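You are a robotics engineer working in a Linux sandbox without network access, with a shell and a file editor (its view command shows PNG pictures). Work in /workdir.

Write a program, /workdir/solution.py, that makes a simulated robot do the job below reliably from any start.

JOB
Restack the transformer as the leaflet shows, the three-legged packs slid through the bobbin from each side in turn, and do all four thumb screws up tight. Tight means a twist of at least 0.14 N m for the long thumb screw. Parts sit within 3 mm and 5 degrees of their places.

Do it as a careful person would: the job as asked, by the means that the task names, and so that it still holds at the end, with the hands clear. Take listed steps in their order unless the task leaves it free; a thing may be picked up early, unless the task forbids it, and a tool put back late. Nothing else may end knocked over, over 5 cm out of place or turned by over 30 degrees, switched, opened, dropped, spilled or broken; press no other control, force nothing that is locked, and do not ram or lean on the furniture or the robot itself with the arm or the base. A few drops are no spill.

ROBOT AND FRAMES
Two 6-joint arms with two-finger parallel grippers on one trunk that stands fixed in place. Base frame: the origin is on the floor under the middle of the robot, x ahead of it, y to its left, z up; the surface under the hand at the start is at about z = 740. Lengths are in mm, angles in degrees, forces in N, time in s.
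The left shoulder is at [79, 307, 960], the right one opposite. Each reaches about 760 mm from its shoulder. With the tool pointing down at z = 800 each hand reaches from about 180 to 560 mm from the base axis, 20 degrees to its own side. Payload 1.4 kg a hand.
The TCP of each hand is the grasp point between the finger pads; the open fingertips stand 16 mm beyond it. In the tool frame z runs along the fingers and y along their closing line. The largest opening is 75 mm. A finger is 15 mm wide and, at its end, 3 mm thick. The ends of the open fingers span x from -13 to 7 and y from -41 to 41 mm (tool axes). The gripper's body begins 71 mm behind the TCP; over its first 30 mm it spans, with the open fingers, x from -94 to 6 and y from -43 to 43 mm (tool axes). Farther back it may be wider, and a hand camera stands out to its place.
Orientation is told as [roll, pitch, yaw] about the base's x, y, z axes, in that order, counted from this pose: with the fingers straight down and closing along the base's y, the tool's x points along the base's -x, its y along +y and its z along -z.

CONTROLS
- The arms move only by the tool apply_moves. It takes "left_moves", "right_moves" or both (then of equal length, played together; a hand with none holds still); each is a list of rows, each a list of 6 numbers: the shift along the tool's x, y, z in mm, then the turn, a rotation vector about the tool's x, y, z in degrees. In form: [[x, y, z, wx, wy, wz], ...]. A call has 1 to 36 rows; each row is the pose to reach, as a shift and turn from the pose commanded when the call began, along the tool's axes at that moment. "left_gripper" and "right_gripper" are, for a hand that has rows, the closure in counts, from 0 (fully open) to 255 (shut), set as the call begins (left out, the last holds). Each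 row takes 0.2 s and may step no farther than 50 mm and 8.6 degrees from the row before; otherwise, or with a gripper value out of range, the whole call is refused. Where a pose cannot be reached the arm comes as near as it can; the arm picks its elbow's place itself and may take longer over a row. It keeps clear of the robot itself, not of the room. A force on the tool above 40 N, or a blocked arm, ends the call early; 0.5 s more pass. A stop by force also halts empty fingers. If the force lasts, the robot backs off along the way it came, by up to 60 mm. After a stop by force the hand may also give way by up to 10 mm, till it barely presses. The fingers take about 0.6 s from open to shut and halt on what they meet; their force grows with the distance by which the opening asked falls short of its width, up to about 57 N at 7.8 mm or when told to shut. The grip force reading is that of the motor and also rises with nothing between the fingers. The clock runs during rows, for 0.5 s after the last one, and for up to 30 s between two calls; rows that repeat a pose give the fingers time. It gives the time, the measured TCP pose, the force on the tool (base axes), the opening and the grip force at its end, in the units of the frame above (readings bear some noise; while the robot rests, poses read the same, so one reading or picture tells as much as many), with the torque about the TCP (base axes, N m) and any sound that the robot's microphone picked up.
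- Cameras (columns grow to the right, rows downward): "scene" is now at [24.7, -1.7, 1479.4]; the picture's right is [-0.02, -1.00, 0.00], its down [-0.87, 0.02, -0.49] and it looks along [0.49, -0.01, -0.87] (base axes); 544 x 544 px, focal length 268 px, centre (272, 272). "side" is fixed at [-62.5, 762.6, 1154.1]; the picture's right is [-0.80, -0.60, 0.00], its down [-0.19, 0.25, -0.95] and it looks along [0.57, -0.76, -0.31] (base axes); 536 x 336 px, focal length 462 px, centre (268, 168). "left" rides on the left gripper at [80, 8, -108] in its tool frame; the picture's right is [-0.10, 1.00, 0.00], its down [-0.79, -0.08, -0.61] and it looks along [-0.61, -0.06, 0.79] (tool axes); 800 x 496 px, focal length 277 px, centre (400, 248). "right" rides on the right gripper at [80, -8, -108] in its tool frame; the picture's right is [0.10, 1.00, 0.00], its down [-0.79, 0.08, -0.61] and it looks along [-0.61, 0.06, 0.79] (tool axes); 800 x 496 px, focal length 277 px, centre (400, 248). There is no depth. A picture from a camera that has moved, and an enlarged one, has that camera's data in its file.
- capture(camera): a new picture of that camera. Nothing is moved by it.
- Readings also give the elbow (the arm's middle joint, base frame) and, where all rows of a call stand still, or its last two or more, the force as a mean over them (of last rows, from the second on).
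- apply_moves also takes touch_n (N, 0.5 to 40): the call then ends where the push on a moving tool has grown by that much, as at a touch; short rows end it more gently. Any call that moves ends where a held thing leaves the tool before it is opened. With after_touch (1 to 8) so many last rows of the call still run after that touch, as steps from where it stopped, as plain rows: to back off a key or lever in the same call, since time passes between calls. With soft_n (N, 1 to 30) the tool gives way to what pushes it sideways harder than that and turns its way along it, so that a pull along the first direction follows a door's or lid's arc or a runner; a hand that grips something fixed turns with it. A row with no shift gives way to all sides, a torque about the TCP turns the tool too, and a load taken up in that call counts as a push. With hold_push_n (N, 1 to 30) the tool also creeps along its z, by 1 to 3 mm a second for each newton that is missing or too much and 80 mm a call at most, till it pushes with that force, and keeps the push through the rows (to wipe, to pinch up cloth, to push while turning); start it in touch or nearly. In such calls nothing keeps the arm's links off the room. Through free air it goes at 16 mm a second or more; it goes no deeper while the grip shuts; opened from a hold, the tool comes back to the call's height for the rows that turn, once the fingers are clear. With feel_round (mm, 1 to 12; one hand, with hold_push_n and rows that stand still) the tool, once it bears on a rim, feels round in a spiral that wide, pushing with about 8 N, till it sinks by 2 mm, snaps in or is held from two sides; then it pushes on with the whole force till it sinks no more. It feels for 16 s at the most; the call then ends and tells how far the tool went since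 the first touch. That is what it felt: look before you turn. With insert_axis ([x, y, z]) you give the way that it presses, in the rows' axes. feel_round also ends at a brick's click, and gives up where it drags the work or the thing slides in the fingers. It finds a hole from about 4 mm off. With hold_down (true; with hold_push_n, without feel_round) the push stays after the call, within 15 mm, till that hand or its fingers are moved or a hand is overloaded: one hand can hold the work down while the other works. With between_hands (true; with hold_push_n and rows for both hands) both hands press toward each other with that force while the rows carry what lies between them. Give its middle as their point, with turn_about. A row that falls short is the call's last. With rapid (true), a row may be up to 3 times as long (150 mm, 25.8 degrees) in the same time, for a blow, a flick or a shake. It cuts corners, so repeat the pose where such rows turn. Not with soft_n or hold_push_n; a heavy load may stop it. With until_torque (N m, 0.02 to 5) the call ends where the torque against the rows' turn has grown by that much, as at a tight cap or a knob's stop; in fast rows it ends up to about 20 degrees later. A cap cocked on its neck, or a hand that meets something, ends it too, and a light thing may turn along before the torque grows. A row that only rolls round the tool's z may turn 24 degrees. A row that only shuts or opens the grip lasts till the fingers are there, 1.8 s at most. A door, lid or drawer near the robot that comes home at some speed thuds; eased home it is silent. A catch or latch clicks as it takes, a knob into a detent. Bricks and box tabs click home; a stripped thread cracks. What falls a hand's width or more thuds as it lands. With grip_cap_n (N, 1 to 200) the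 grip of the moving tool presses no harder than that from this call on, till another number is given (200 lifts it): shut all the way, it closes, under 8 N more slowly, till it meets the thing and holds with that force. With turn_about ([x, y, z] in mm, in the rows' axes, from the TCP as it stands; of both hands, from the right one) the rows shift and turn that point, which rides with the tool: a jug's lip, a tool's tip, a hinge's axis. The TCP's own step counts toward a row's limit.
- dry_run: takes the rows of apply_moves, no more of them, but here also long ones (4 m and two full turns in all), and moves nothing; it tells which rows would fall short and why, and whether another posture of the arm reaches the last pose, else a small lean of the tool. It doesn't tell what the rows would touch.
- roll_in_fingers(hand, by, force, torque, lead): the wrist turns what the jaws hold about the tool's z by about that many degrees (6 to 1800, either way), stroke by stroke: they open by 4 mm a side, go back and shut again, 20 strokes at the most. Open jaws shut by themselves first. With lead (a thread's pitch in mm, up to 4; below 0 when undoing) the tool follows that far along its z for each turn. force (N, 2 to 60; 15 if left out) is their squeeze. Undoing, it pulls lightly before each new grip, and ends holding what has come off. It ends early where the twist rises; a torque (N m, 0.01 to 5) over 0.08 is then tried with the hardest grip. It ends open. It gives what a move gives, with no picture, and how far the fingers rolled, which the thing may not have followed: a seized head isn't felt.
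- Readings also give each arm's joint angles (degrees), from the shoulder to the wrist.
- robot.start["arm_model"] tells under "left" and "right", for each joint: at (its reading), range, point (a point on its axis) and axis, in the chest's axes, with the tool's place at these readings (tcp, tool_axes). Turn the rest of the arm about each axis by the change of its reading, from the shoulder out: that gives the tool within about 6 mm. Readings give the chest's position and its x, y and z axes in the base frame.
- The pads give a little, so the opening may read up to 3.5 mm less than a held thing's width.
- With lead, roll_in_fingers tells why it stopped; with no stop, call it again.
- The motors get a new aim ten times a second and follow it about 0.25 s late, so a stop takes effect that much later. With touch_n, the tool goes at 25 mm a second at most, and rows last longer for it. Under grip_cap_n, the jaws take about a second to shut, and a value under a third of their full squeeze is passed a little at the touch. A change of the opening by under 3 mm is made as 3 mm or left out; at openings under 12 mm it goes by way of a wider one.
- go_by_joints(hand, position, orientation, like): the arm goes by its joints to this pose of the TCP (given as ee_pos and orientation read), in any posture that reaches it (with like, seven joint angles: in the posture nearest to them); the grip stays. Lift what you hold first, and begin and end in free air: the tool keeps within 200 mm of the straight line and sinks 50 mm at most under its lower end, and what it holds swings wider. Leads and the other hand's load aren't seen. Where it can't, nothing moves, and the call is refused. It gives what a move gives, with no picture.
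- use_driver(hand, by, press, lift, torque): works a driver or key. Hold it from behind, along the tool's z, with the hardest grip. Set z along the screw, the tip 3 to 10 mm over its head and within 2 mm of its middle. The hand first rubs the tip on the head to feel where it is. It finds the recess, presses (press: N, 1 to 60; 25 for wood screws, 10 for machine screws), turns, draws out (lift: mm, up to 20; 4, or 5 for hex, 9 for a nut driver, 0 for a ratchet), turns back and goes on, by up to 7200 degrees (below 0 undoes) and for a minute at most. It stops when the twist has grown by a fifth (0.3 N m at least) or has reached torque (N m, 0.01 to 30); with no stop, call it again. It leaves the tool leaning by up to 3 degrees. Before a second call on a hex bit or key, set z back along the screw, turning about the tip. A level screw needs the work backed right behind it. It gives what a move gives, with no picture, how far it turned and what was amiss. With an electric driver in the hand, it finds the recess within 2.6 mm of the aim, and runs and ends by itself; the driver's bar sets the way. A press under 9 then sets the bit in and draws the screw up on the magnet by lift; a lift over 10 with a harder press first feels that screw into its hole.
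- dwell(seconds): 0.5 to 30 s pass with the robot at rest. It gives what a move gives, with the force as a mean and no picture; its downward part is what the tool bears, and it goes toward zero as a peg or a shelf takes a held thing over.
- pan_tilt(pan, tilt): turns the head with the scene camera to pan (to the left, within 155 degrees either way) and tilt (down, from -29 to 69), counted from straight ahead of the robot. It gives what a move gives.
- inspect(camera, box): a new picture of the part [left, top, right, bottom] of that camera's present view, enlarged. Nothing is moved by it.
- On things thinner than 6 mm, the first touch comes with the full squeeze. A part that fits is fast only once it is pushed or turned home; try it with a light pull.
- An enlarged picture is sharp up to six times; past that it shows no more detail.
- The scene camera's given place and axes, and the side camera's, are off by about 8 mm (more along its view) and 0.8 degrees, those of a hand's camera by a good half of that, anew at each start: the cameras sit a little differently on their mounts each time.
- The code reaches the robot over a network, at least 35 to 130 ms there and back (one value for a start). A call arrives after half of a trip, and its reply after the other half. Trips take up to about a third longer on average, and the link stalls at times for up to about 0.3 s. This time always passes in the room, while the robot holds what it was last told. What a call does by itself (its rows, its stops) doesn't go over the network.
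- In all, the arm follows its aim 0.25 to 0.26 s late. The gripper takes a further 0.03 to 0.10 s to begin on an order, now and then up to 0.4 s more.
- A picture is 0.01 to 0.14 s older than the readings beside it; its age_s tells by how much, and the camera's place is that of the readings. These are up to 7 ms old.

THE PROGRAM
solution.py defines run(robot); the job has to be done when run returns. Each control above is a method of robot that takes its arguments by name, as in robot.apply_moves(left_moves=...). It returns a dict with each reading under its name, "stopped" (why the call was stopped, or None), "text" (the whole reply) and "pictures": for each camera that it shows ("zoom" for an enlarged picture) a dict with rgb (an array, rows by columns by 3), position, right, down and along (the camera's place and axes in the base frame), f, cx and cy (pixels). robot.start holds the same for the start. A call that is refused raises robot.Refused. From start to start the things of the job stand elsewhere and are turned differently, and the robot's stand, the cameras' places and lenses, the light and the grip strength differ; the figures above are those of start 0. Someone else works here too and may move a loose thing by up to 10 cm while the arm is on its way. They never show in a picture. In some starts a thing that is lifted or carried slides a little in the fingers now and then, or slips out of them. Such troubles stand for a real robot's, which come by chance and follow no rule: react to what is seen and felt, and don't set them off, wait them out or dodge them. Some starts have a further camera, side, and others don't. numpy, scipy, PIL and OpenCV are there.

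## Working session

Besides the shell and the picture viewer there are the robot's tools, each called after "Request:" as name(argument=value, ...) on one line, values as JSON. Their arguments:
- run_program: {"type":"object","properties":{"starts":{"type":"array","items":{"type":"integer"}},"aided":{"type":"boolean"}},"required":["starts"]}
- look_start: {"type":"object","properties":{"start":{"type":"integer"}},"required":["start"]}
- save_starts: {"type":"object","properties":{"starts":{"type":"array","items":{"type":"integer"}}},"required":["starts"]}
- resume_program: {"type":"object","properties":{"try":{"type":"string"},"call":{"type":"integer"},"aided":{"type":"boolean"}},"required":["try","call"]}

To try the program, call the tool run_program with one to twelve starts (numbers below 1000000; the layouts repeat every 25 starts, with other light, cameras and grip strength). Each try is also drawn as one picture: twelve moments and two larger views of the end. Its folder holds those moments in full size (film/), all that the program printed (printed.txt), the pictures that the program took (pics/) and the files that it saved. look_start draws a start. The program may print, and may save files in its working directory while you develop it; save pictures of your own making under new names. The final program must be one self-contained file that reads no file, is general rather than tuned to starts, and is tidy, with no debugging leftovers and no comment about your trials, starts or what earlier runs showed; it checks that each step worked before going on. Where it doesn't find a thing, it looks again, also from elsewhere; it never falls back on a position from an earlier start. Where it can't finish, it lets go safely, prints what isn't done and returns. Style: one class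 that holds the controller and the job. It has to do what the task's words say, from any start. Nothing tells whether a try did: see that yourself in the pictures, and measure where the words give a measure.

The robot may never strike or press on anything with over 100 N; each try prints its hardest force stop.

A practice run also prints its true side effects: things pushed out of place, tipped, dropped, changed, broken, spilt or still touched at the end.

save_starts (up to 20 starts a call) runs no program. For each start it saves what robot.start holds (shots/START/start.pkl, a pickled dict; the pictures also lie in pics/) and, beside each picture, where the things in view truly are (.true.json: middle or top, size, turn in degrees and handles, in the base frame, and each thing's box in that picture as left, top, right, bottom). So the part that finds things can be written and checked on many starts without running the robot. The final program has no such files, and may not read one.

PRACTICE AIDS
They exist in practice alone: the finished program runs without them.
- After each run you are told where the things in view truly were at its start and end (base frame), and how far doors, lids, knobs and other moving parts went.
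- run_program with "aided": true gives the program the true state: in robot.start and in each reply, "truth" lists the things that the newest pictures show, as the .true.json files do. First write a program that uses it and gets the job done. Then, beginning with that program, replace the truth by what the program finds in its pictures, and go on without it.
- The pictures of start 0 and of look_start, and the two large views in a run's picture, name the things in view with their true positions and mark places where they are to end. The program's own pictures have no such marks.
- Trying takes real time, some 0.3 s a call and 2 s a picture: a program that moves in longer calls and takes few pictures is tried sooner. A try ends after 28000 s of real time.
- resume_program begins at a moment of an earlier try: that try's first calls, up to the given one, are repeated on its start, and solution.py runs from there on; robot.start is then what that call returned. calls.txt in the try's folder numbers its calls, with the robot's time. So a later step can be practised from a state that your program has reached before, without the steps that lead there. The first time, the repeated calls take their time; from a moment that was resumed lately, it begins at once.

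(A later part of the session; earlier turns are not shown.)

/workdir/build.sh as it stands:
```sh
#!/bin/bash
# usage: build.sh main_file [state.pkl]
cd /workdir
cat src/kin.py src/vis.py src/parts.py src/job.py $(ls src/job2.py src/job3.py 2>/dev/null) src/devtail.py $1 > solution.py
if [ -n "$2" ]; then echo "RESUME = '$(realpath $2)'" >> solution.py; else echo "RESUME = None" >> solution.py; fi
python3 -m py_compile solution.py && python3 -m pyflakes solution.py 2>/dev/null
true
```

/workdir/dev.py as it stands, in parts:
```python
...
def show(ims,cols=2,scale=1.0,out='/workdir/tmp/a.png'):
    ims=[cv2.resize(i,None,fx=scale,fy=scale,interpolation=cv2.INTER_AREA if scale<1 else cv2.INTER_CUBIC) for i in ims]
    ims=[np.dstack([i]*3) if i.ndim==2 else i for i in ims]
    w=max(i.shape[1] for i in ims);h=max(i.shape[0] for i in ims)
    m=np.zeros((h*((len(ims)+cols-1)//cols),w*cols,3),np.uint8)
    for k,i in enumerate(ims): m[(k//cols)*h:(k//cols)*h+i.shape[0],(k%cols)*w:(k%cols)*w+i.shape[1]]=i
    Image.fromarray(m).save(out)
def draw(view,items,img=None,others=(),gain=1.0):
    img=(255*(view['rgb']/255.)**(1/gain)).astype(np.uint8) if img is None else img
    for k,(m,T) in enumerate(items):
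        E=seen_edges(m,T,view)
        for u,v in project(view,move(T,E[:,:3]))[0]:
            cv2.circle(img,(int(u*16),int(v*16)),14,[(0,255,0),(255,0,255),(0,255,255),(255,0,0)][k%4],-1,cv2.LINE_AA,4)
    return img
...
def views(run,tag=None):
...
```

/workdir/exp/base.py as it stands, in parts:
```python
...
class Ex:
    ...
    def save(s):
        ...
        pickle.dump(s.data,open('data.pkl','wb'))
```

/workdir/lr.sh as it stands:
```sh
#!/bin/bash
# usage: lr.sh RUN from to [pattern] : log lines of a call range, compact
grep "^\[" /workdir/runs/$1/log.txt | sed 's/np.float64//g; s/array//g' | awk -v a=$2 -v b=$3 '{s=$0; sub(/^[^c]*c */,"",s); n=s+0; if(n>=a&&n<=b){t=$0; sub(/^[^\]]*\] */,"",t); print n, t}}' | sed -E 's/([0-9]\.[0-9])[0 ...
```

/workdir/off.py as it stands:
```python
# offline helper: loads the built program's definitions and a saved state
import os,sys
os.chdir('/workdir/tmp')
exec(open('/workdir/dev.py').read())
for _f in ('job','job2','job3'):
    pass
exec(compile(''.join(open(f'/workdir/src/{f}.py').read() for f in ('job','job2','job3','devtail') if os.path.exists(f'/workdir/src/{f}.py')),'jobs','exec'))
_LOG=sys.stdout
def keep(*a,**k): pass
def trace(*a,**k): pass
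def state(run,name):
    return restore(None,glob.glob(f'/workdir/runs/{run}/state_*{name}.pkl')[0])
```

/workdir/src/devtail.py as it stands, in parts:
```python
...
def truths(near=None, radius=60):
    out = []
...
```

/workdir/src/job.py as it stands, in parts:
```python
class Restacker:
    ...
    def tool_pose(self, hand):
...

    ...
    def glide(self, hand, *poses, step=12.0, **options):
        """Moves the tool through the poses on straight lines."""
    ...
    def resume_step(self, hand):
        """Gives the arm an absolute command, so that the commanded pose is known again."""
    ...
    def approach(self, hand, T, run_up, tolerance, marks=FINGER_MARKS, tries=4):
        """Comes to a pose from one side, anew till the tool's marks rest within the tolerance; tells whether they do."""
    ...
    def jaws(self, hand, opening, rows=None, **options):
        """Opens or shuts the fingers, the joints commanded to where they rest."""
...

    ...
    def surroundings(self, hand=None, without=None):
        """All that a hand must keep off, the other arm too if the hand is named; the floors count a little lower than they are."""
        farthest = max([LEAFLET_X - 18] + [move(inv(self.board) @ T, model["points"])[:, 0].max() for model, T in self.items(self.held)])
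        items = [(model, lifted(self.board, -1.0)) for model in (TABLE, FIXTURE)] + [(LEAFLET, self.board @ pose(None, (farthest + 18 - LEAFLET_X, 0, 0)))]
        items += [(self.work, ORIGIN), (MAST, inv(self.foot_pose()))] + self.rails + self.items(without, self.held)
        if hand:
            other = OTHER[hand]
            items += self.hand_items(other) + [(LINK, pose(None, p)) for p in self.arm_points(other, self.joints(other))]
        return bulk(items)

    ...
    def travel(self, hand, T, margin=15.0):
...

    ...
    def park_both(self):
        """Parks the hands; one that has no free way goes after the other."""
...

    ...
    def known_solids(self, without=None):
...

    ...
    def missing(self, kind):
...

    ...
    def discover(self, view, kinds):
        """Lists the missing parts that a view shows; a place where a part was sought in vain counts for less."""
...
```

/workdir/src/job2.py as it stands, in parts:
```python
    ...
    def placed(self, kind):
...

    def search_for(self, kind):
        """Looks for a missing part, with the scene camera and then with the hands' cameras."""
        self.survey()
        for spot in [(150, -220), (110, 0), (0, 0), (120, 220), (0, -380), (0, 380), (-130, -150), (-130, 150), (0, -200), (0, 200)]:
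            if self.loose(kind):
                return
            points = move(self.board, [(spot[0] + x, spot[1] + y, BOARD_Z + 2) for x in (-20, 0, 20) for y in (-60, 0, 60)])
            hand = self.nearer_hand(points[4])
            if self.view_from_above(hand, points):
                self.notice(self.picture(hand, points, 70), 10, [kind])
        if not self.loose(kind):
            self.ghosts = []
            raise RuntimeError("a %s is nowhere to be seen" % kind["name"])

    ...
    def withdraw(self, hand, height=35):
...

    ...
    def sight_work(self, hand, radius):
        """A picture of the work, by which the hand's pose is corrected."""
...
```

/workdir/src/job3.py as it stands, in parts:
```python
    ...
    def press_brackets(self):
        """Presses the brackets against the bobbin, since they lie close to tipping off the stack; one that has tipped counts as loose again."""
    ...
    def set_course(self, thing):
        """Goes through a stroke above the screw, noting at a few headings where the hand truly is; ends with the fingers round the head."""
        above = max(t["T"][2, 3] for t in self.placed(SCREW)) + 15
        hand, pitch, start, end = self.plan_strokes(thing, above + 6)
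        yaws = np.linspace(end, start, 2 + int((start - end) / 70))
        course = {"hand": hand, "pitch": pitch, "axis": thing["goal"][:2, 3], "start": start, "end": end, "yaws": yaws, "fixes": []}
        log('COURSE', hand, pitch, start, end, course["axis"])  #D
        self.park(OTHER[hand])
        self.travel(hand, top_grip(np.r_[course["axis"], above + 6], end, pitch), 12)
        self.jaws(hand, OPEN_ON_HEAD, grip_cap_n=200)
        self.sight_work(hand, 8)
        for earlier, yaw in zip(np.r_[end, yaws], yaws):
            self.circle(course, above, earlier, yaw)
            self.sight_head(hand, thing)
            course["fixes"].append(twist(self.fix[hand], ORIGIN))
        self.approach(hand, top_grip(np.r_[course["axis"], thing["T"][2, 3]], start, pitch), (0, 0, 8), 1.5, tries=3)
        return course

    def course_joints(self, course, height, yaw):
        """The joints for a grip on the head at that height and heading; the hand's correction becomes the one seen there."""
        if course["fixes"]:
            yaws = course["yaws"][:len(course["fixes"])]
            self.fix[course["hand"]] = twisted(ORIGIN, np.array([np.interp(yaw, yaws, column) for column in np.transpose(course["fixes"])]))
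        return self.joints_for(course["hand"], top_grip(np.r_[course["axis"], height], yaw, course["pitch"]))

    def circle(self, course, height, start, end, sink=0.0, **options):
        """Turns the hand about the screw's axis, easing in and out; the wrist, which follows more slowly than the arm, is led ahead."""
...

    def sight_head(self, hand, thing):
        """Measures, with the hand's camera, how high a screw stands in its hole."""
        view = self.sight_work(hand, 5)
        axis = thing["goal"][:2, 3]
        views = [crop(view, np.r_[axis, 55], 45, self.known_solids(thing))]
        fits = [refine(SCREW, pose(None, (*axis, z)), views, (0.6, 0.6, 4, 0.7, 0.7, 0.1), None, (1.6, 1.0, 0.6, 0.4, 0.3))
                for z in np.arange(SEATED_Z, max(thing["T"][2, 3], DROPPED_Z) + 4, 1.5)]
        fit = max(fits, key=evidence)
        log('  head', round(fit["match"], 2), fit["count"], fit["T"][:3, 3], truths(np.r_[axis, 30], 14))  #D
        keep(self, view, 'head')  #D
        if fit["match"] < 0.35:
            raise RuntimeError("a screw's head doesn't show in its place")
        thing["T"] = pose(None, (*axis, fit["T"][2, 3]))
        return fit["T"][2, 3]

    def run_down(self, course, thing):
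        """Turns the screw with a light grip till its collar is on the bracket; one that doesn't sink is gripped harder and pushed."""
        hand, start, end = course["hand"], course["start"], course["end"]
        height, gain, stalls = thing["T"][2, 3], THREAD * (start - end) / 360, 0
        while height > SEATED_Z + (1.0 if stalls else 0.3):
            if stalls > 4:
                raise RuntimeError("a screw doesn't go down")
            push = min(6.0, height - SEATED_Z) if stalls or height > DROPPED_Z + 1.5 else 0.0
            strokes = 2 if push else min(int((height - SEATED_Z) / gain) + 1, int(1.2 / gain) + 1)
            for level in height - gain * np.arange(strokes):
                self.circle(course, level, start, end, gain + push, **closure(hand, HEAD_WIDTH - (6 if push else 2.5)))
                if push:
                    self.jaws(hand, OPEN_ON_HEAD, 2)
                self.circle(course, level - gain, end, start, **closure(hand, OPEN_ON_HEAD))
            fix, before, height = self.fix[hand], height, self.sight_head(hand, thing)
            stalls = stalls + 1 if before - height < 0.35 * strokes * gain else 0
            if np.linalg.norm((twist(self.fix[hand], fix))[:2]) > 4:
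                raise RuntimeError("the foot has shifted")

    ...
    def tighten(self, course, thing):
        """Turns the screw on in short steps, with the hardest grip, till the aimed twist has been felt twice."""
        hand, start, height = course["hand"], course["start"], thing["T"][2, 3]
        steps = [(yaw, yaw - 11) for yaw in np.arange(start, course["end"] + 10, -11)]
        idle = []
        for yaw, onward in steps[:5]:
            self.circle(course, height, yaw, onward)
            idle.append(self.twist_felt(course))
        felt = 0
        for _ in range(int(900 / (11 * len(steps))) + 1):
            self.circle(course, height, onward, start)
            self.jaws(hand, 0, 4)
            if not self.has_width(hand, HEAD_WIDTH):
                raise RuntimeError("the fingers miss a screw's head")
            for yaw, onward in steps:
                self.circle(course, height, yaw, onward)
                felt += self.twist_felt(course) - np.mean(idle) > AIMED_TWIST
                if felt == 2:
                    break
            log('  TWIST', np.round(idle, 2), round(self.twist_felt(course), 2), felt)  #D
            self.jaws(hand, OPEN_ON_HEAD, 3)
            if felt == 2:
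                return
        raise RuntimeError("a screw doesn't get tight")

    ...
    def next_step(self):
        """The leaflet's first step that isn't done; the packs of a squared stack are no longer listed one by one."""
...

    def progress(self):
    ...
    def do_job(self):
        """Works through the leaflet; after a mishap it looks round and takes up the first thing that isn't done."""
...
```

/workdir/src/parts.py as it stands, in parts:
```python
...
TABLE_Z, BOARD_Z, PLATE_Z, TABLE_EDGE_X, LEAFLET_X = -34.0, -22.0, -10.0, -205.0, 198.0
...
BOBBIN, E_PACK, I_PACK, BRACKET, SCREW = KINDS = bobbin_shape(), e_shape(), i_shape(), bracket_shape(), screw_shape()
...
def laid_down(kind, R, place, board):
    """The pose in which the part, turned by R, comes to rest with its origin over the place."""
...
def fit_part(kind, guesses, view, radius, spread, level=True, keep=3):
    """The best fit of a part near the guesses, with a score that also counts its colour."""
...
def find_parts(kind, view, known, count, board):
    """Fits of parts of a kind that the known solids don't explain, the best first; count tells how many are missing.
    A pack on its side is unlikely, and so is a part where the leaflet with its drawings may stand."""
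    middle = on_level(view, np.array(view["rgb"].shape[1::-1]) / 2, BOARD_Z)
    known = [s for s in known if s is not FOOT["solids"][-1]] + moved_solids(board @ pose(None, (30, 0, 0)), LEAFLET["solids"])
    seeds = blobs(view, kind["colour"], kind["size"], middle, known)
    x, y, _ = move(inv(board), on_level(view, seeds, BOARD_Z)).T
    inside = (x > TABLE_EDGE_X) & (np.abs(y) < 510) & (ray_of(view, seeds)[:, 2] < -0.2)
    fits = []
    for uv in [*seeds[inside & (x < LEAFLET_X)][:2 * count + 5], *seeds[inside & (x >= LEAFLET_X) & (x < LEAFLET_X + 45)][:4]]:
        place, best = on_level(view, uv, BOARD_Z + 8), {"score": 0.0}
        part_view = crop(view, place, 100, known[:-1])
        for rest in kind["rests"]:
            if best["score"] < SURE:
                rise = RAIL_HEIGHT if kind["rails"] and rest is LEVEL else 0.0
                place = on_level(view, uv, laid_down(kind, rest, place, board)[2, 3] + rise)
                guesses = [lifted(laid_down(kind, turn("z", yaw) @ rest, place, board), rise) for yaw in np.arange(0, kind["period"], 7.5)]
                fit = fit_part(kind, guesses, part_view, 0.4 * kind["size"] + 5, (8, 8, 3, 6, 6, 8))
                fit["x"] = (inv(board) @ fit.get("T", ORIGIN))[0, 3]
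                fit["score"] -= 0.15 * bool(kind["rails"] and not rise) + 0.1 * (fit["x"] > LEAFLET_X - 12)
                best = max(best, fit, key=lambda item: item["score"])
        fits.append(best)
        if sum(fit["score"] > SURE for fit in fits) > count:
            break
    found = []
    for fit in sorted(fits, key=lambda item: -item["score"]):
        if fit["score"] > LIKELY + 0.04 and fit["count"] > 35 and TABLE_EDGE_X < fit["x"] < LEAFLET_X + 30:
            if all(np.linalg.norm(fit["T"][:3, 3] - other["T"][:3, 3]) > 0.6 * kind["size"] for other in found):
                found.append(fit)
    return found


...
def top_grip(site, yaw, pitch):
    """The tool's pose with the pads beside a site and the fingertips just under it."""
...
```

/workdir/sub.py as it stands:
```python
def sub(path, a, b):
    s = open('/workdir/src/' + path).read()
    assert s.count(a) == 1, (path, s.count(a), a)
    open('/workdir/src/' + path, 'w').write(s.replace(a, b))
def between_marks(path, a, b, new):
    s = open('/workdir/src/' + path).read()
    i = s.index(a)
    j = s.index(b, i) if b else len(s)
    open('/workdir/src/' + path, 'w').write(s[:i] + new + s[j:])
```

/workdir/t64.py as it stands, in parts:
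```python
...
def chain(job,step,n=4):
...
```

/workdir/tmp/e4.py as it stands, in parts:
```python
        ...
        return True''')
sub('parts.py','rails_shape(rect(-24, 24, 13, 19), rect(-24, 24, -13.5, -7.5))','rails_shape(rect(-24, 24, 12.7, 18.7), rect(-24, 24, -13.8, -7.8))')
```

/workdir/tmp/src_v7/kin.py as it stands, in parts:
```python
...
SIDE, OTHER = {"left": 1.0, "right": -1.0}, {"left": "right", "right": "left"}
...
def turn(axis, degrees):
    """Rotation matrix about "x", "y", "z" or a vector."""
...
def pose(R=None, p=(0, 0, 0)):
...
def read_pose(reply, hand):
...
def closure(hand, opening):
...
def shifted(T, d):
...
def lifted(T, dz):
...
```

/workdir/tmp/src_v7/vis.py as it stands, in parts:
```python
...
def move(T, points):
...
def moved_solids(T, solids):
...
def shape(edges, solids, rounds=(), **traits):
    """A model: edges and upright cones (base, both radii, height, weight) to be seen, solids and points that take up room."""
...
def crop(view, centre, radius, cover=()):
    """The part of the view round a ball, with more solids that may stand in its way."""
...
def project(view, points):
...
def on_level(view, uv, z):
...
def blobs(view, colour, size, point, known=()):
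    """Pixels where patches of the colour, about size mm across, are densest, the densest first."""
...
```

```bash
cd /workdir && python3 t63.py 035_start7 035_start0 | cut -c1-140; ./lr.sh 035_start7 770 827 "circle|head|COURSE" | sed 's/ax .* o /o /; s/\[(\[.*//' | cut -c1-100 | head -24
```

```text
start7  776 left -33 40.0 -100.0 [ 27.5 -22. ] 16 shut [-1  0  1]..[0 2 5] open [ 0 -4 -2]..[5 0 7]
start7  832 left -15 80.0 -115.0 [-27.5 -22. ] 20 shut [-1 -1 -2]..[0 1 2] open [-2 -3 -2]..[1 1 1]
start7  898 left -24 55.0 -100.0 [27.5 22. ] 20 shut [ 0  0 -6]..[0 2 0] open [-2 -1 -4]..[2 2 1]
start7  960 left -15 85.0 -110.0 [-27.5 22. ] 37 shut [-1 -1 -2]..[1 1 1] open [-1 -1 -2]..[2 1 0]
start7 1035 left -33 45.0 -95.0 [ 27.5 -22. ] 5 shut [-2  0  1]..[-1  1  1] open [-3 -3 -2]..[1 0 3]
start7 1063 left -24 55.0 -100.0 [27.5 22. ] 3 shut [-1  0  3]..[-1  1  4] open [-2 -1 -3]..[1 1 3]
start7 1090 left -15 80.0 -115.0 [-27.5 -22. ] 2 shut [1 0 2]..[1 0 2] open [-1 -1 -2]..[1 0 1]
start7 1115 left -15 85.0 -110.0 [-27.5 22. ] 3 shut [0 0 1]..[1 1 1] open [-1 -1 -2]..[2 1 1]
start7 1140 left -33 45.0 -100.0 [ 27.5 -22. ] 3 shut [-1  1  4]..[2 1 5] open [-3 -2 -4]..[1 1 3]
start0  631 left -33 35.0 -90.0 [27.5 22. ] 23 shut [-1 -1 -2]..[1 1 2] open [-1 -2 -3]..[2 0 1]
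start0  698 left -24 35.0 -105.0 [-27.5 -22. ] 40 shut [-1 -1 -1]..[1 1 2] open [ 0 -2 -2]..[2 0 2]
start0  784 left -15 55.0 -115.0 [-27.5 22. ] 46 shut [-2 -1  1]..[0 1 3] open [-1 -1 -1]..[2 1 3]
start0  873 left -42 25.0 -90.0 [ 27.5 -22. ] 26 shut [-1 -2 -2]..[1 1 1] open [-1 -3 -2]..[3 1 3]
start0  943 left -42 25.0 -90.0 [ 27.5 -22. ] 2 shut [1 0 2]..[1 0 2] open [-2 -3 -2]..[2 1 2]
start0  967 left -33 35.0 -90.0 [27.5 22. ] 4 shut [ 0 -1  0]..[1 0 1] open [-1 -2 -2]..[1 0 1]
start0  991 right -24 105.0 -35.0 [-27.5 -22. ] 3 shut [0 1 2]..[0 1 2] open [ 0 -1 -1]..[3 2 1]
start0 1019 left -15 60.0 -120.0 [-27.5 22. ] 2 shut [ 0 -1  2]..[0 0 2] open [-2 -1 -4]..[2 1 1]
776 COURSE left -33 40.0 -100.0 [27.5 -22. ]
781 circle -100 o 32.2 0.1 miss [1.6 -0.5 4.1 -0.1 -0.2 -0.1] [(806.0, -135.0)] 
782 head 0.4 81 [27.6 -22.1 58.0] ['long 28 -22 32 y-135 t0']
783 circle -53 o 32.2 0.1 miss [0.1 -0.5 -2.1 0.3 -0. 0. ] [(806.0, -135.0)] 
784 head 0.5 80 [27.4 -22.0 58.1] ['long 28 -22 32 y-135 t0']
785 circle -7 o 32.2 0.1 miss [0.9 -1.1 0.9 0. -0.2 -0.1] [(806.0, -135.0)] 
786 head 0.5 81 [27.6 -21.9 58.4] ['long 28 -22 32 y-135 t0']
787 circle 40 o 32.2 0.1 miss [1.9 -1.9 -0.3 -0.1 -0.3 0. ] [(806.0, -135.0)] 
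788 head 0.5 80 [27.6 -22.0 58.4] ['long 28 -22 32 y-135 t0']
791 circle -100 o 16.8 9.0 miss [-0.3 1.5 1.4 0.5 0.1 0.3] [(805.0, 96.0)] 
792 circle 40 o 31.8 0.0 miss [2.7 -1.5 4.8 -0.3 -0.8 -0.3] [(805.0, 96.0)] 
793 circle -100 o 16.9 10.7 miss [-0.6 -0.5 3.4 -0.2 0.4 0.3] [(805.0, -44.0)] 
794 circle 40 o 31.9 0.0 miss [3.3 -1.9 6.2 -0.2 -0.6 -0. ] [(805.0, -44.0)] 
795 circle -100 o 16.7 11.9 miss [-0.3 0.7 2.2 0.2 0. 0.3] [(805.0, -178.0)] 
796 circle 40 o 31.7 0.0 miss [2. -1.1 4.9 -0.2 -0.6 -0.4] [(805.0, -178.0)] 
797 circle -100 o 16.9 6.3 miss [-0.9 -0.4 3.8 -0.4 0.2 0.1] [(805.0, 43.0)] 
798 circle 40 o 32.0 0.0 miss [1.6 -1.8 5.6 -0.3 -0.7 -0.4] [(805.0, 43.0)] 
799 circle -100 o 16.8 9.7 miss [-0.6 -0.3 4.1 -0. 0.4 0.3] [(804.0, -86.0)] 
800 circle 40 o 31.8 0.0 miss [2. -0.5 5.5 0. -0.6 0.1] [(804.0, -86.0)] 
801 head 0.5 75 [27.5 -21.9 56.9] ['long 28 -22 30 y-86 t0']
802 circle -100 o 16.8 10.2 miss [-0.5 -0.2 2.8 -0.1 0.2 0.2] [(804.0, 134.0)] 
803 circle 40 o 31.8 0.0 miss [-0.1 -0.1 6.1 -0.3 -0.6 -0.3] [(804.0, 133.0)] 
804 circle -100 o 16.8 9.7 miss [-0.7 -0.1 4.1 -0. 0.4 0.3] [(804.0, -3.0)] 
805 circle 40 o 31.8 0.0 miss [2.5 -2. 4.8 -0.5 -0.7 -0.2] [(804.0, -3.0)] 
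```

```bash
cd /workdir && python3 - <<'E'
from sub import *
sub('job3.py','"yaws": yaws, "fixes": []}','"yaws": yaws, "fixes": [], "lift": 0.0}')
sub('job3.py','top_grip(np.r_[course["axis"], height], yaw, course["pitch"]))\n','top_grip(np.r_[course["axis"], height + course["lift"]], yaw, course["pitch"]))\n')
sub('job3.py','''    def sight_head(self, hand, thing):''','''    def return_stroke(self, course, height, yaw):
        """Turns the open hand back to where its strokes begin; the height that it misses there is made up for from then on."""
        hand, start = course["hand"], course["start"]
        self.circle(course, height, yaw, start, **closure(hand, OPEN_ON_HEAD))
        miss = (self.tool_pose(hand) - top_grip(np.r_[course["axis"], height], start, course["pitch"]))[2, 3]
        course["lift"] = np.clip(course["lift"] - 0.6 * miss, -6, 6)

    def sight_head(self, hand, thing):''')
sub('job3.py','self.circle(course, level - gain, end, start, **closure(hand, OPEN_ON_HEAD))','self.return_stroke(course, level - gain, end)')
sub('job3.py','self.circle(course, height, onward, start)','self.return_stroke(course, height, onward)')
E
cat > t67.py <<'E'
exec(open('/workdir/off.py').read())
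import time
L=[]
def log(*a):
    if a[0]=='  found': L.append('%s %.2f %s'%(a[1][:5],a[2],np.r_[a[3][:3].round().astype(int)]))
for run in sys.argv[1:]:
    job=state(run,'p1'); v=views(run,'notice')[0]; v['cache']={}
    job.things=[]; job.rails=[]; job.ghosts=[]; L.clear(); t0=time.time()
    job.discover(v,KINDS)
    foot=v['foot']; tr=[(t['name'],np.array(t['centre'])-foot) for t in (v['truth'] or []) if 'board' not in t['name'] and 'foot' not in t['name']] if foot is not None else []
    bad=[]
    for t in job.things:
        c=move(t['T'],(0,0,-27 if t['kind'] is SCREW else 0)); d=min([np.linalg.norm((p-c)[:2]) for n,p in tr],default=0)
        if d>9 or (t['kind']['rails'] and t['T'][2,2]<0.98): bad.append((t['kind']['name'],c.round(),round(d)))
    print(run,[job.missing(k) for k in KINDS],'bad',bad,'far',[l for l in L if int(l.split('[')[1].split()[0])>170],round(time.time()-t0))
E
python3 t67.py 035_start1 035_start6 035_start12 035_start7 035_start9 035_start3 2>&1 | cut -c1-200
```

```text
035_start1 [0, 0, 0, 0, 1] bad [] far ['strai 0.50 [210 -98 -23]'] 21
035_start6 [0, 0, 0, 0, 0] bad [] far [] 25
035_start12 [0, 0, 0, 0, 0] bad [] far ['strai 0.56 [183 170 -23]', 'strai 0.53 [189  73 -23]'] 26
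035_start7 [0, 0, 0, 0, 0] bad [] far ['strai 0.52 [210 211 -23]', 'strai 0.50 [208 244 -23]', 'thumb 0.63 [ 171 -126  -25]'] 24
035_start9 [0, 0, 0, 0, 2] bad [] far ['strai 0.54 [180 171 -23]'] 20
035_start3 [0, 0, 0, 0, 0] bad [] far ['strai 0.56 [206 144 -23]', 'strai 0.52 [216 221 -23]'] 21
```

```bash
cd /workdir && python3 - <<'E'
from sub import *
sub('parts.py','''    A pack on its side is unlikely, and so is a part where the leaflet with its drawings may stand."""''','''    A pack on its side is unlikely, and so is a part where the leaflet may stand, whose edge looks like a pack."""''')
sub('parts.py','TABLE_EDGE_X < fit["x"] < LEAFLET_X + 30:','TABLE_EDGE_X < fit["x"] < LEAFLET_X + (-35 if kind["rails"] else 30):')
E
cat > t68.py <<'E'
exec(open('/workdir/off.py').read())
log=lambda *a:None
ims=[]
for run in sys.argv[1:]:
    job=state(run,'p1'); v=views(run,'notice')[0]; v['cache']={}
    img=draw(v,[(t['kind'],t['T']) for t in job.things])
    for t in v['truth']:
        if 'long' in t['name']:
            p=np.array(t['centre'])-v['foot']; uv=project(v,p)[0]; cv2.circle(img,tuple(int(a) for a in uv),90,(255,0,0),5); print(run,p,t['yaw'])
    ims.append(cv2.resize(img,(1100,int(1100*img.shape[0]/img.shape[1])),interpolation=cv2.INTER_AREA))
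from PIL import Image
Image.fromarray(np.vstack(ims)).save('/workdir/tmp/a.png')
E
python3 t68.py 035_start1 035_start9
```

```text
Traceback (most recent call last):
  File "/workdir/t68.py", line 9, in <module>
    p=np.array(t['centre'])-v['foot']; uv=project(v,p)[0]; cv2.circle(img,tuple(int(a) for a in uv),90,(255,0,0),5); print(run,p,t['yaw'])
      ~~~~~~~~~~~~~~~~~~~~~^~~~~~~~~~
TypeError: unsupported operand type(s) for -: 'float' and 'NoneType'
```

View /workdir/tmp/a.png

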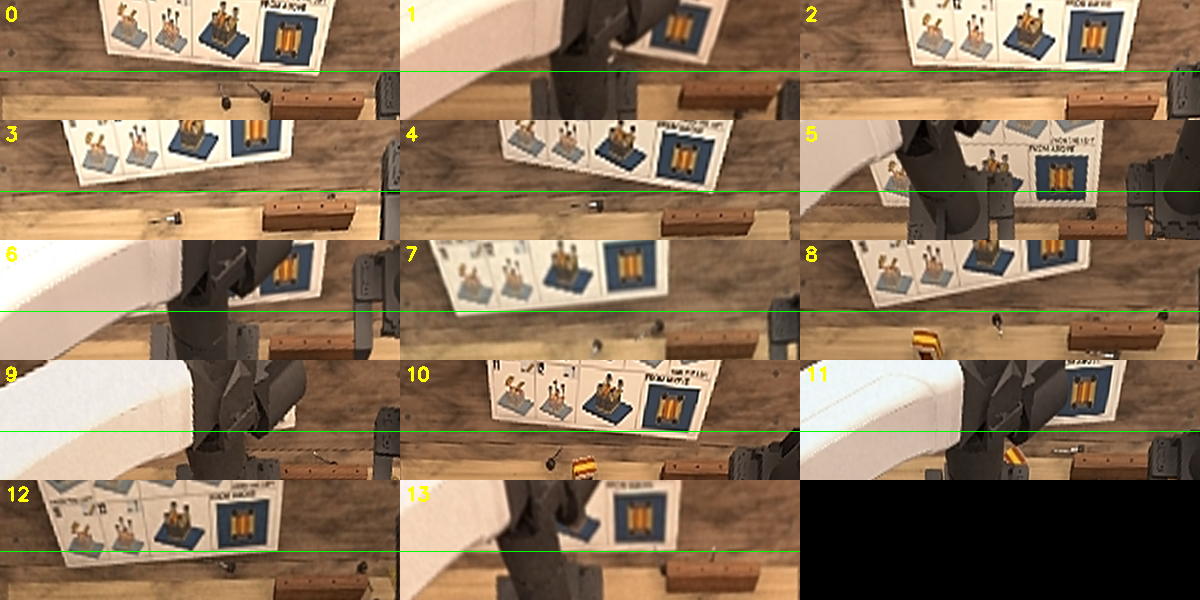

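```bash
cd /workdir && sed -i "s/p=np.array(t\['centre'\])-v\['foot'\]/p=np.array(t['centre'])-{'035_start1':np.array([410,-70,774]),'035_start9':np.array([410,130,774])}[run]/" t68.py && python3 t68.py 035_start1 035_start9
```

```text
035_start1 [  19. -220.  -16.] -109.0
035_start1 [185.  11. -28.] 42.0
035_start1 [ -98. -313.  -16.] -119.0
035_start1 [  86. -274.  -16.] -141.0
035_start9 [ -21. -328.  -16.] -74.0
035_start9 [-136. -225.  -16.] -75.0
```

View /workdir/tmp/a.png

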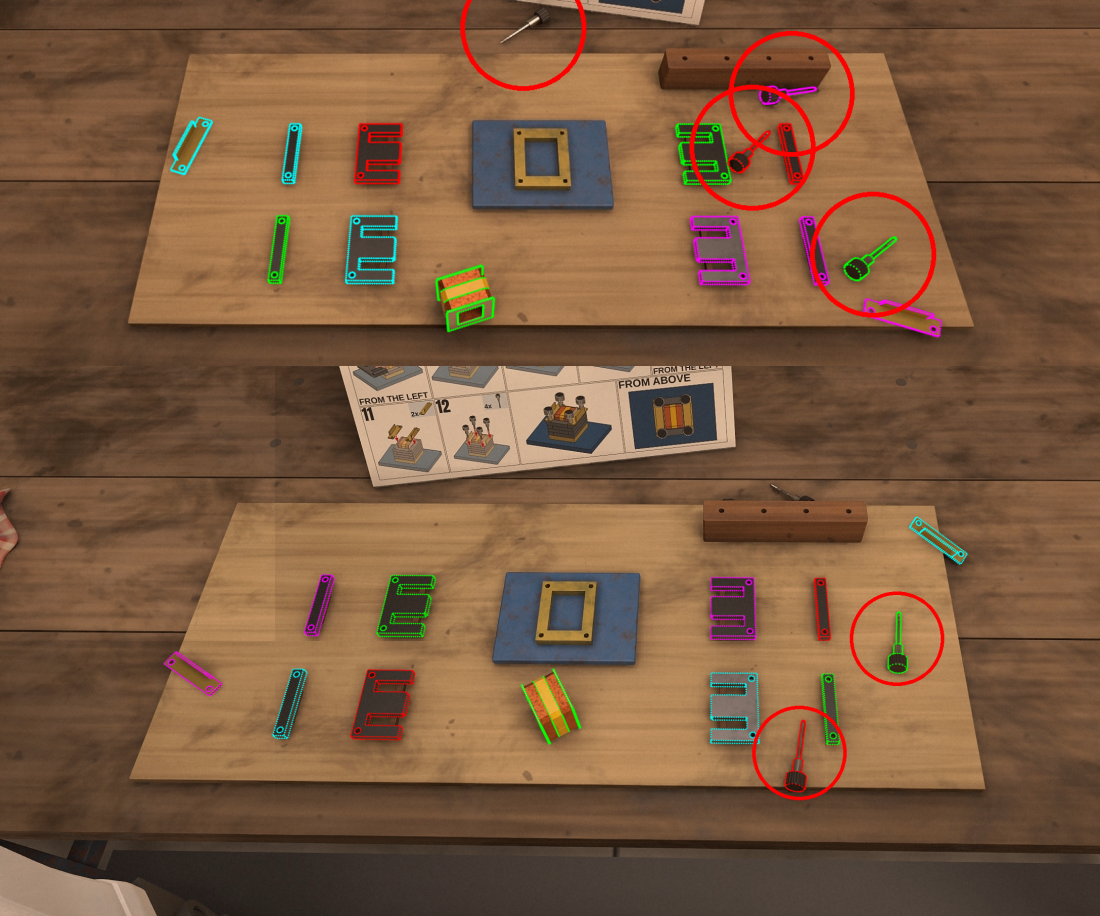

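```bash
cd /workdir && cat > t69.py <<'E'
exec(open('/workdir/off.py').read())
log=lambda *a:None
run='035_start1'
job=state(run,'p1'); 
for v in views(run,'notice')[:1]+views(run,'notice')[-3:]:
    v['cache']={}
    known=job.known_solids(); board=job.board
    middle = on_level(v, np.array(v["rgb"].shape[1::-1]) / 2, BOARD_Z)
    known = [s for s in known if s is not FOOT["solids"][-1]] + moved_solids(board @ pose(None, (30, 0, 0)), LEAFLET["solids"])
    seeds = blobs(v, 'steel', 18, middle, known)
    P=on_level(v,seeds,BOARD_Z)
    print(v['call'],v['rgb'].shape,v['T'][:3,3].round(),[(i,*p[:2].round().astype(int).tolist()) for i,p in enumerate(P) if p[0]>150][:12])
    T=laid_down(SCREW,turn('z',-48)@turn('y',90),(205,-7),board)
    f=fit_part(SCREW,[laid_down(SCREW,turn('z',y)@turn('y',90),(205,-7),board) for y in np.arange(0,360,7.5)],crop(v,T[:3,3],100,known[:-1]),12,(8,8,3,6,6,8))
    print('   ',round(f['score'],2),f['count'],f.get('T',ORIGIN)[:3,3].round())
E
python3 t69.py
```

```text
10 (544, 1632, 3) [-385.   68.  704.] [(0, 199, -183), (1, 197, -10), (2, 201, -133), (7, 223, 630), (8, 174, 21)]
    0.49 141 [197. -11. -24.]
826 (496, 800, 3) [-127.  147.  170.] []
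    0.0 0 [0. 0. 0.]
829 (496, 800, 3) [  -3. -198.  169.] [(1, 178, -187)]
    0.0 0 [0. 0. 0.]
832 (496, 800, 3) [  2. 198. 171.] [(0, 228, 272), (1, 292, 272), (2, 242, 217), (5, 168, 243), (7, 175, 313)]
    0.0 0 [0. 0. 0.]
```

```bash
cd /workdir && python3 - <<'E'
from sub import *
sub('parts.py','+ 0.1 * (fit["x"] > LEAFLET_X - 12)','+ 0.05 * (fit["x"] > LEAFLET_X - 12)')
sub('job.py','max([LEAFLET_X - 18] +','max([LEAFLET_X - 10] +')
sub('job.py','(farthest + 18 - LEAFLET_X, 0, 0)','(farthest + 10 - LEAFLET_X, 0, 0)')
sub('job2.py','[(150, -220), (110, 0), (0, 0), (120, 220),','[(150, -220), (165, 0), (40, 0), (160, 220),')
E
cat > t70.py <<'E'
exec(open('/workdir/t64.py').read().split("if __name__")[0])
job=state('035_start1','p17')
job.things=[t for t in job.things if t['placed']]+[{'kind':SCREW,'placed':False,'T':laid_down(SCREW,turn('z',-48)@turn('y',90),(203,-8),job.board)}]
for l in chain(job,job.next_step()): print(l)
E
python3 t70.py
cat > exp/fall.py <<'E'
def main(job):
    robot, hand = job.robot, 'right'
    job.reply = robot.dwell(seconds=0.5)
    job.in_step = {h: False for h in SIDE}
    job.command = {h: read_pose(job.reply, h) for h in SIDE}
    for t in job.things:
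        if t['kind'] is BRACKET:
            t['flush'] = True
    job.resume_step(hand)
    job.jaws(hand, 32, 3)
    job.withdraw(hand, 25)
    job.park_both()
    # knock the bracket and the pack off with a fingertip
    hand = 'right'
    T = top_grip(np.array([-38, -22, 29.0]), 90, -10)
    job.travel(hand, lifted(T, 50)); job.jaws(hand, 0, 4)
    job.sight_work(hand, 8)
    P = top_grip(np.array([-28, -12, 36.0]), -90 + 180, -10)
    job.approach(hand, lifted(P, 15), (0, 0, 6), 1.0)
    job.approach(hand, P, (0, 0, 6), 1.0)
    job.glide(hand, shifted(top_grip(np.array([-18, -18, 37.0]), 90, -10), (0, 0, 0)), step=3)
    job.glide(hand, shifted(top_grip(np.array([-18, -34, 37.0]), 90, -10), (0, 0, 0)), step=3)
    job.withdraw(hand, 50)
    job.jaws(hand, 60, 3)
    job.sight_work(hand, 8)
    log('TRUTH', truths([0, 0, 20], 70))
    job.do_job()
    log('END', job.progress())
BUDGET, TROUBLES = 1500, 3
E
```

```text
Traceback (most recent call last):
  File "/workdir/t70.py", line 1, in <module>
    exec(open('/workdir/t64.py').read().split("if __name__")[0])
    ~~~~^^^^^^^^^^^^^^^^^^^^^^^^^^^^^^^^^^^^^^^^^^^^^^^^^^^^^^^^
  File "<string>", line 1
    exec(open('/workdir/t62.py').read().split("
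                                              ^
SyntaxError: unterminated string literal (detected at line 1)
```

```bash
cd /workdir && sed -i "1s/.*/exec(open('\/workdir\/t64.py').read().rsplit('if __name__',1)[0])/" t70.py && python3 t70.py; cat > exp/fall.py <<'E'
def main(job):
    robot, hand = job.robot, 'right'
    job.reply = robot.dwell(seconds=0.5)
    job.in_step = {h: False for h in SIDE}
    job.command = {h: read_pose(job.reply, h) for h in SIDE}
    job.resume_step(hand)
    job.jaws(hand, 32, 3)
    job.withdraw(hand, 25)
    job.park_both()
    job.press_brackets()
    log('TRUTH', truths([0, 0, 20], 70))
    job.park_both()
    P = top_grip(np.array([-12, -23, 41.0]), 0, -25)
    job.travel(hand, lifted(P, 40)); job.jaws(hand, 0, 4)
    job.sight_work(hand, 8)
    job.approach(hand, lifted(P, 15), (0, 0, 6), 1.0)
    job.approach(hand, P, (0, 0, 6), 1.0)
    job.glide(hand, shifted(P, (0, -14, 0)), step=2)
    job.withdraw(hand, 50)
    job.jaws(hand, 60, 3)
    job.sight_work(hand, 8)
    log('TRUTH', truths([0, 0, 20], 70))
    job.park_both()
    job.placed(BRACKET)[0]['snug'] = False
    job.do_job()
    log('END', job.progress())
BUDGET, TROUBLES = 1100, 3
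E
./build.sh exp/fall.py runs/035_start12/state_0415_p15.pkl
```

```text
ASIDE r c6.7 w18 q[ 25  68  49  39 111  66] -> [-110.   90.] up0.14 12s
STEP l c2.1 w18 q[-35  37 110  35 103 -94] -> [-28. -22.] up1.00 0s
```

Request:
resume_program(try="035_start12", call=411, aided=true)

```text
start 12: the program ran to its end; ended at 1228 s after 319 calls; force stops 0; side effects: tf screw1 is still touched; picture: runs/038_start12/film.png
truly, at the start (base frame, mm): wound bobbin middle [282.0, 132.0, 779.0], turned -5.0 degrees; straight core pack middle [315.0, 285.0, 763.0], turned -90.0 degrees; three-legged core pack middle [315.0, -135.0, 763.0], turned -90.0 degrees; straight core pack middle [315.0, -225.0, 763.0], turned -90.0 degrees; three-legged core pack middle [315.0, 195.0, 763.0], turned 90.0 degrees; straight core pack middle [420.0, 285.0, 763.0], turned -90.0 degrees; three-legged core pack middle [420.0, -135.0, 763.0], turned -90.0 degrees; straight core pack middle [420.0, -225.0, 763.0], turned -90.0 degrees; three-legged core pack middle [420.0, 195.0, 763.0], turned 90.0 degrees; clamp bracket middle [540.0, -345.0, 759.0], turned -72.0 degrees; clamp bracket middle [368.0, 322.0, 759.0], turned -89.0 degrees; long thumb screw middle [327.0, -194.0, 758.0], turned -150.0 degrees; long thumb screw middle [480.0, -278.0, 758.0], turned 58.0 degrees; long thumb screw middle [549.0, -288.0, 755.0], turned 16.0 degrees; long thumb screw middle [590.0, 2.0, 746.0], turned -24.0 degrees; transformer parts board middle [400.0, 30.0, 766.0], turned -90.0 degrees
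truly, at the end (base frame, mm): wound bobbin middle [410.0, 30.0, 791.0], turned 90.0 degrees; straight core pack middle [410.0, 52.0, 794.0], turned 90.0 degrees; straight core pack middle [411.0, 8.0, 802.0], turned 91.0 degrees; three-legged core pack middle [410.0, 36.0, 802.0], turned 90.0 degrees; straight core pack middle [410.0, 52.0, 778.0], turned -90.0 degrees; three-legged core pack middle [410.0, 36.0, 786.0], turned 90.0 degrees; clamp bracket middle [168.0, -112.0, 53.0], turned -146.0 degrees; clamp bracket middle [409.0, 53.0, 813.0], turned 90.0 degrees; long thumb screw middle [327.0, -190.0, 758.0], turned -157.0 degrees; long thumb screw middle [114.0, -31.0, 173.0], turned 176.0 degrees; long thumb screw middle [550.0, -288.0, 755.0], turned 39.0 degrees; long thumb screw middle [590.0, 2.0, 746.0], turned -24.0 degrees; transformer foot middle [410.0, 30.0, 763.0], turned -90.0 degrees; transformer parts board middle [400.0, 30.0, 766.0], turned -90.0 degrees; khaki work shorts middle [378.0, -694.0, 775.0], its own corners (two of the hem, then the upper outer ends) [[365.0, -742.0, 741.0], [486.0, -734.0, 741.0], [495.0, -626.0, 744.0], [347.0, -602.0, 743.0]], the middle of its top edge [451.0, -673.0, 741.0], 17% lying open; transformer leaflet middle [699.0, 101.0, 873.0], turned -86.0 degrees
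solution.py", line 984, in follow
    return self.send(hand, angles, **options)
           ~~~~~~~~~^^^^^^^^^^^^^^^^^^^^^^^^^
  File "solution.py", line 966, in send
    self.reply = self.robot.apply_moves(**{hand + "_moves": rows}, **options)
                 ~~~~~~~~~~~~~~~~~~~~~~^^^^^^^^^^^^^^^^^^^^^^^^^^^^^^^^^^^^^^
  File "solution.py", line 2400, in call
    raise Enough()
<run_path>.Enough
```

```bash
cd /workdir && W=150 ./lr.sh 038_start12 415 800 "TRUTH|SQUARE|placed|squeezed|STEP|ASIDE|TROUB|SOUND|STOP|head|gripped|found|CHECK" | sed -E "s/'(thre|woun|tran)[^']*',? ?//g" | head -60
```

```text
422 SQUARE left [-37. 43. 80. 50. 85. -37.] [-11.7 0. 51.4 0. 172. 0. ]
428 placed bracket 0.5 147 [-1.1 -0.1 -0.1]
428 placed bracket 0.4 127 [0.6 -0.2 0.4]
430 squeezed 61.7 8.0 ['stra 0 22 20 y90 t0', 'stra -1 -22 28 y90 t0', 'stra 0 22 
433 placed bracket 0.5 122 [-1.3 -1.0 -0.1]
433 placed bracket 0.4 127 [0.3 0.2 0.0]
433 TRUTH ['stra 0 22 20 y90 t0', 'stra -1 -22 28 y90 t0', 'stra 0 22 4 y-90 t0', 
444 TRUTH ['stra 0 22 20 y90 t0', 'stra -1 -22 28 y91 t0', 'stra 0 22 4 y-90 t0', 
445 SQUARE left [-37. 43. 80. 50. 85. -37.] [-11.7 0. 51.4 0. 172. 0. ]
451 placed bracket 0.5 123 [-1.1 -0.7 -0.2]
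451 placed bracket 0.2 131 [-1. 0.3 0.6]
452 placed bracket 0.2 163 [-0.0 -1.7 -0.2]
452 CHECKPOINT p14
457 head 0.5 87 [27.6 -22.0 58.7] ['long 27 -22 32 y-127 t0']
462 gripped 16.2 54.0
473 placed straight pack 0.6 30 [0.9 1.0 0.1]
482 found bracket 0.6 [-157.4 -84.4 -11.8 -81.0 35.2 -39.0] 0 -1 1
482 found thumb screw 0.6 [-120.9 -92.2 -11.9 -16.8 76.3 20.5] 0 0.1 1
482 ASIDE bracket left 10.3 [-157.4 -84.4 -11.8 -81.0 35.2 -39.0] [-56. 38. 102. 34. 116. 81.] [-29. 32. 121. 27. 108. -88.]
488 ASIDE bracket left 10.3 [-159.1 -81.8 -11.0 -87.1 38.1 -37.7 ] [-59. 64. 56. 72. 96. -9.] [-23. 60. 85. 76. 122. -107.]
498 gripped 0.0 41.2
500 ASIDE bracket left 10.2 [-158.0 -82.8 -10.1 -88.7 36.7 -38.5] [-58. 65. 55. 72. 96. -9.] [-23. 59. 87. 73. 123. -108.]
505 found bracket 0.8 [-178.8 -93.3 -11.6 -84.1 43.2 -42.8] 0 -0.1 1
505 ASIDE bracket right 10.5 [-178.8 -93.3 -11.6 -84.1 43.2 -42.8] [49. 49. 92. 60. 83. 13.] [52. 28. 123. -0. 85. -8.]
516 gripped 0.0 41.8
518 ASIDE bracket right 10.3 [-180.1 -92.4 -12.9 -78.5 34.2 -41.5] [52. 42. 101. 50. 87. 11.] [52. 29. 123. -0. 85. -7.]
523 found bracket 0.7 [-201.9 -98.9 -23.9 -87.2 8.2 -8.3] 0 -1 1
523 ASIDE bracket right 11.7 [-201.9 -98.9 -23.9 -87.2 8.2 -8.3] [40. 33. 121. 32. 76. 49.] [25. 61. 79. 63. 44. -22.]
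529 ASIDE bracket left 11.4 [-199.5 -99.5 -23.1 -87.4 6.8 -9.6] [-60. 57. 72. 61. 99. -48.] [-23. 59. 86. 75. 122. -107.]
538 gripped 0.0 41.7
540 ASIDE bracket left 11.4 [-200.0 -99.9 -21.5 -95.8 6.2 -10.1] [-58. 51. 84. 50. 104. -45.] [-22. 58. 88. 73. 123. -107.]
547 gripped 0.0 41.3
549 ASIDE bracket left 11.6 [-204.0 -99.9 -19.5 -103.6 13.6 -15.9] [-55. 52. 84. 47. 110. -34.] [-20. 58. 90. 73. 122. -105.]
556 gripped 0.0 41.4
558 SOUND heard: thud, thud
558 ASIDE bracket left 11.5 [-207.6 -98.7 -18.8 -107.6 21.8 -19.9] [-55. 53. 82. 48. 113. -26.] [-20. 58. 90. 73. 122. -106.]
559 SOUND heard: thud
572 found thumb screw 0.5 [211.4 -130.6 -23.6 65.0 61.7 -75.8] 0 -1 1
572 found thumb screw 0.4 [205.4 -20.6 -24.7 -70.8 63.4 75.9] 0 -1 0
599 TROUBLE a bracket is nowhere to be seen ['stra 0 22 20 y90 t0', 'stra 1 -22 28 y91 t0', 'thre 0 6 28
644 TROUBLE a bracket is nowhere to be seen ['stra 0 22 20 y90 t0', 'stra 1 -22 28 y91 t0', 'thre 0 6 28
689 TROUBLE a bracket is nowhere to be seen ['stra 0 22 20 y90 t0', 'stra 1 -22 28 y91 t0', 'thre 0 6 28
734 TROUBLE a bracket is nowhere to be seen ['stra 0 22 20 y90 t0', 'stra 1 -22 28 y91 t0', 'thre 0 6 28
```

```bash
cd /workdir && python3 t61.py 038_start12 all,clam 440 560 | cut -c1-120 | head -14; python3 t61.py 038_start12 all,long 462 560 | sed -E "s/'long (139|140|180|-83)[^']*',? ?//g" | cut -c1-120 | uniq -f2 | head; python3 - <<'E'
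exec(open('/workdir/dev.py').read())
V=views('038_start12'); print([(v['call'],v['tag']) for v in V][:16])
ims=[]
for c,t in ((451,'over'),(473,'pack'),(488,'look'),(496,'look')):
    vs=[v for v in V if v['tag']==t and v['call']>=c-2]
    if vs:
        v=vs[0]; im=draw(v,[(KINDS[t['kind']],t['T']) for t in v['things'] if t['kind']>=3]); ims.append(im)
show(ims,2,0.75)
E
```

```text
451 over ['clam -1 23 39 y90 t0', 'clam 1 -31 38 y-80 t23']
473 pack ['clam -1 23 39 y90 t0', 'clam -155 -80 -16 y46 t102']
503 look ['clam -1 23 39 y90 t0', 'clam -175 -91 -22 y67 t109']
521 look ['clam -1 23 39 y90 t0', 'clam -201 -96 -28 y82 t109']
543 look ['clam -1 23 39 y90 t0', 'clam -204 -94 -29 y85 t116']
552 look ['clam -1 23 39 y90 t0', 'clam -207 -96 -29 y81 t115']
473 pack ['long -145 -106 -17 y-84 t81', ]
503 look ['long -166 -118 -17 y-99 t81', ]
521 look ['long -176 -107 -28 y171 t83', ]
543 look ['long -179 -107 -25 y171 t90', ]
552 look ['long -183 -106 -25 y168 t90', ]
[(428, 'over'), (433, 'pressed'), (451, 'over'), (457, 'head'), (473, 'pack'), (482, 'notice'), (485, 'look'), (485, 'notice'), (487, 'look'), (487, 'notice'), (491, 'look'), (491, 'notice'), (493, 'look'), (493, 'notice'), (503, 'look'), (505, 'notice')]
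```

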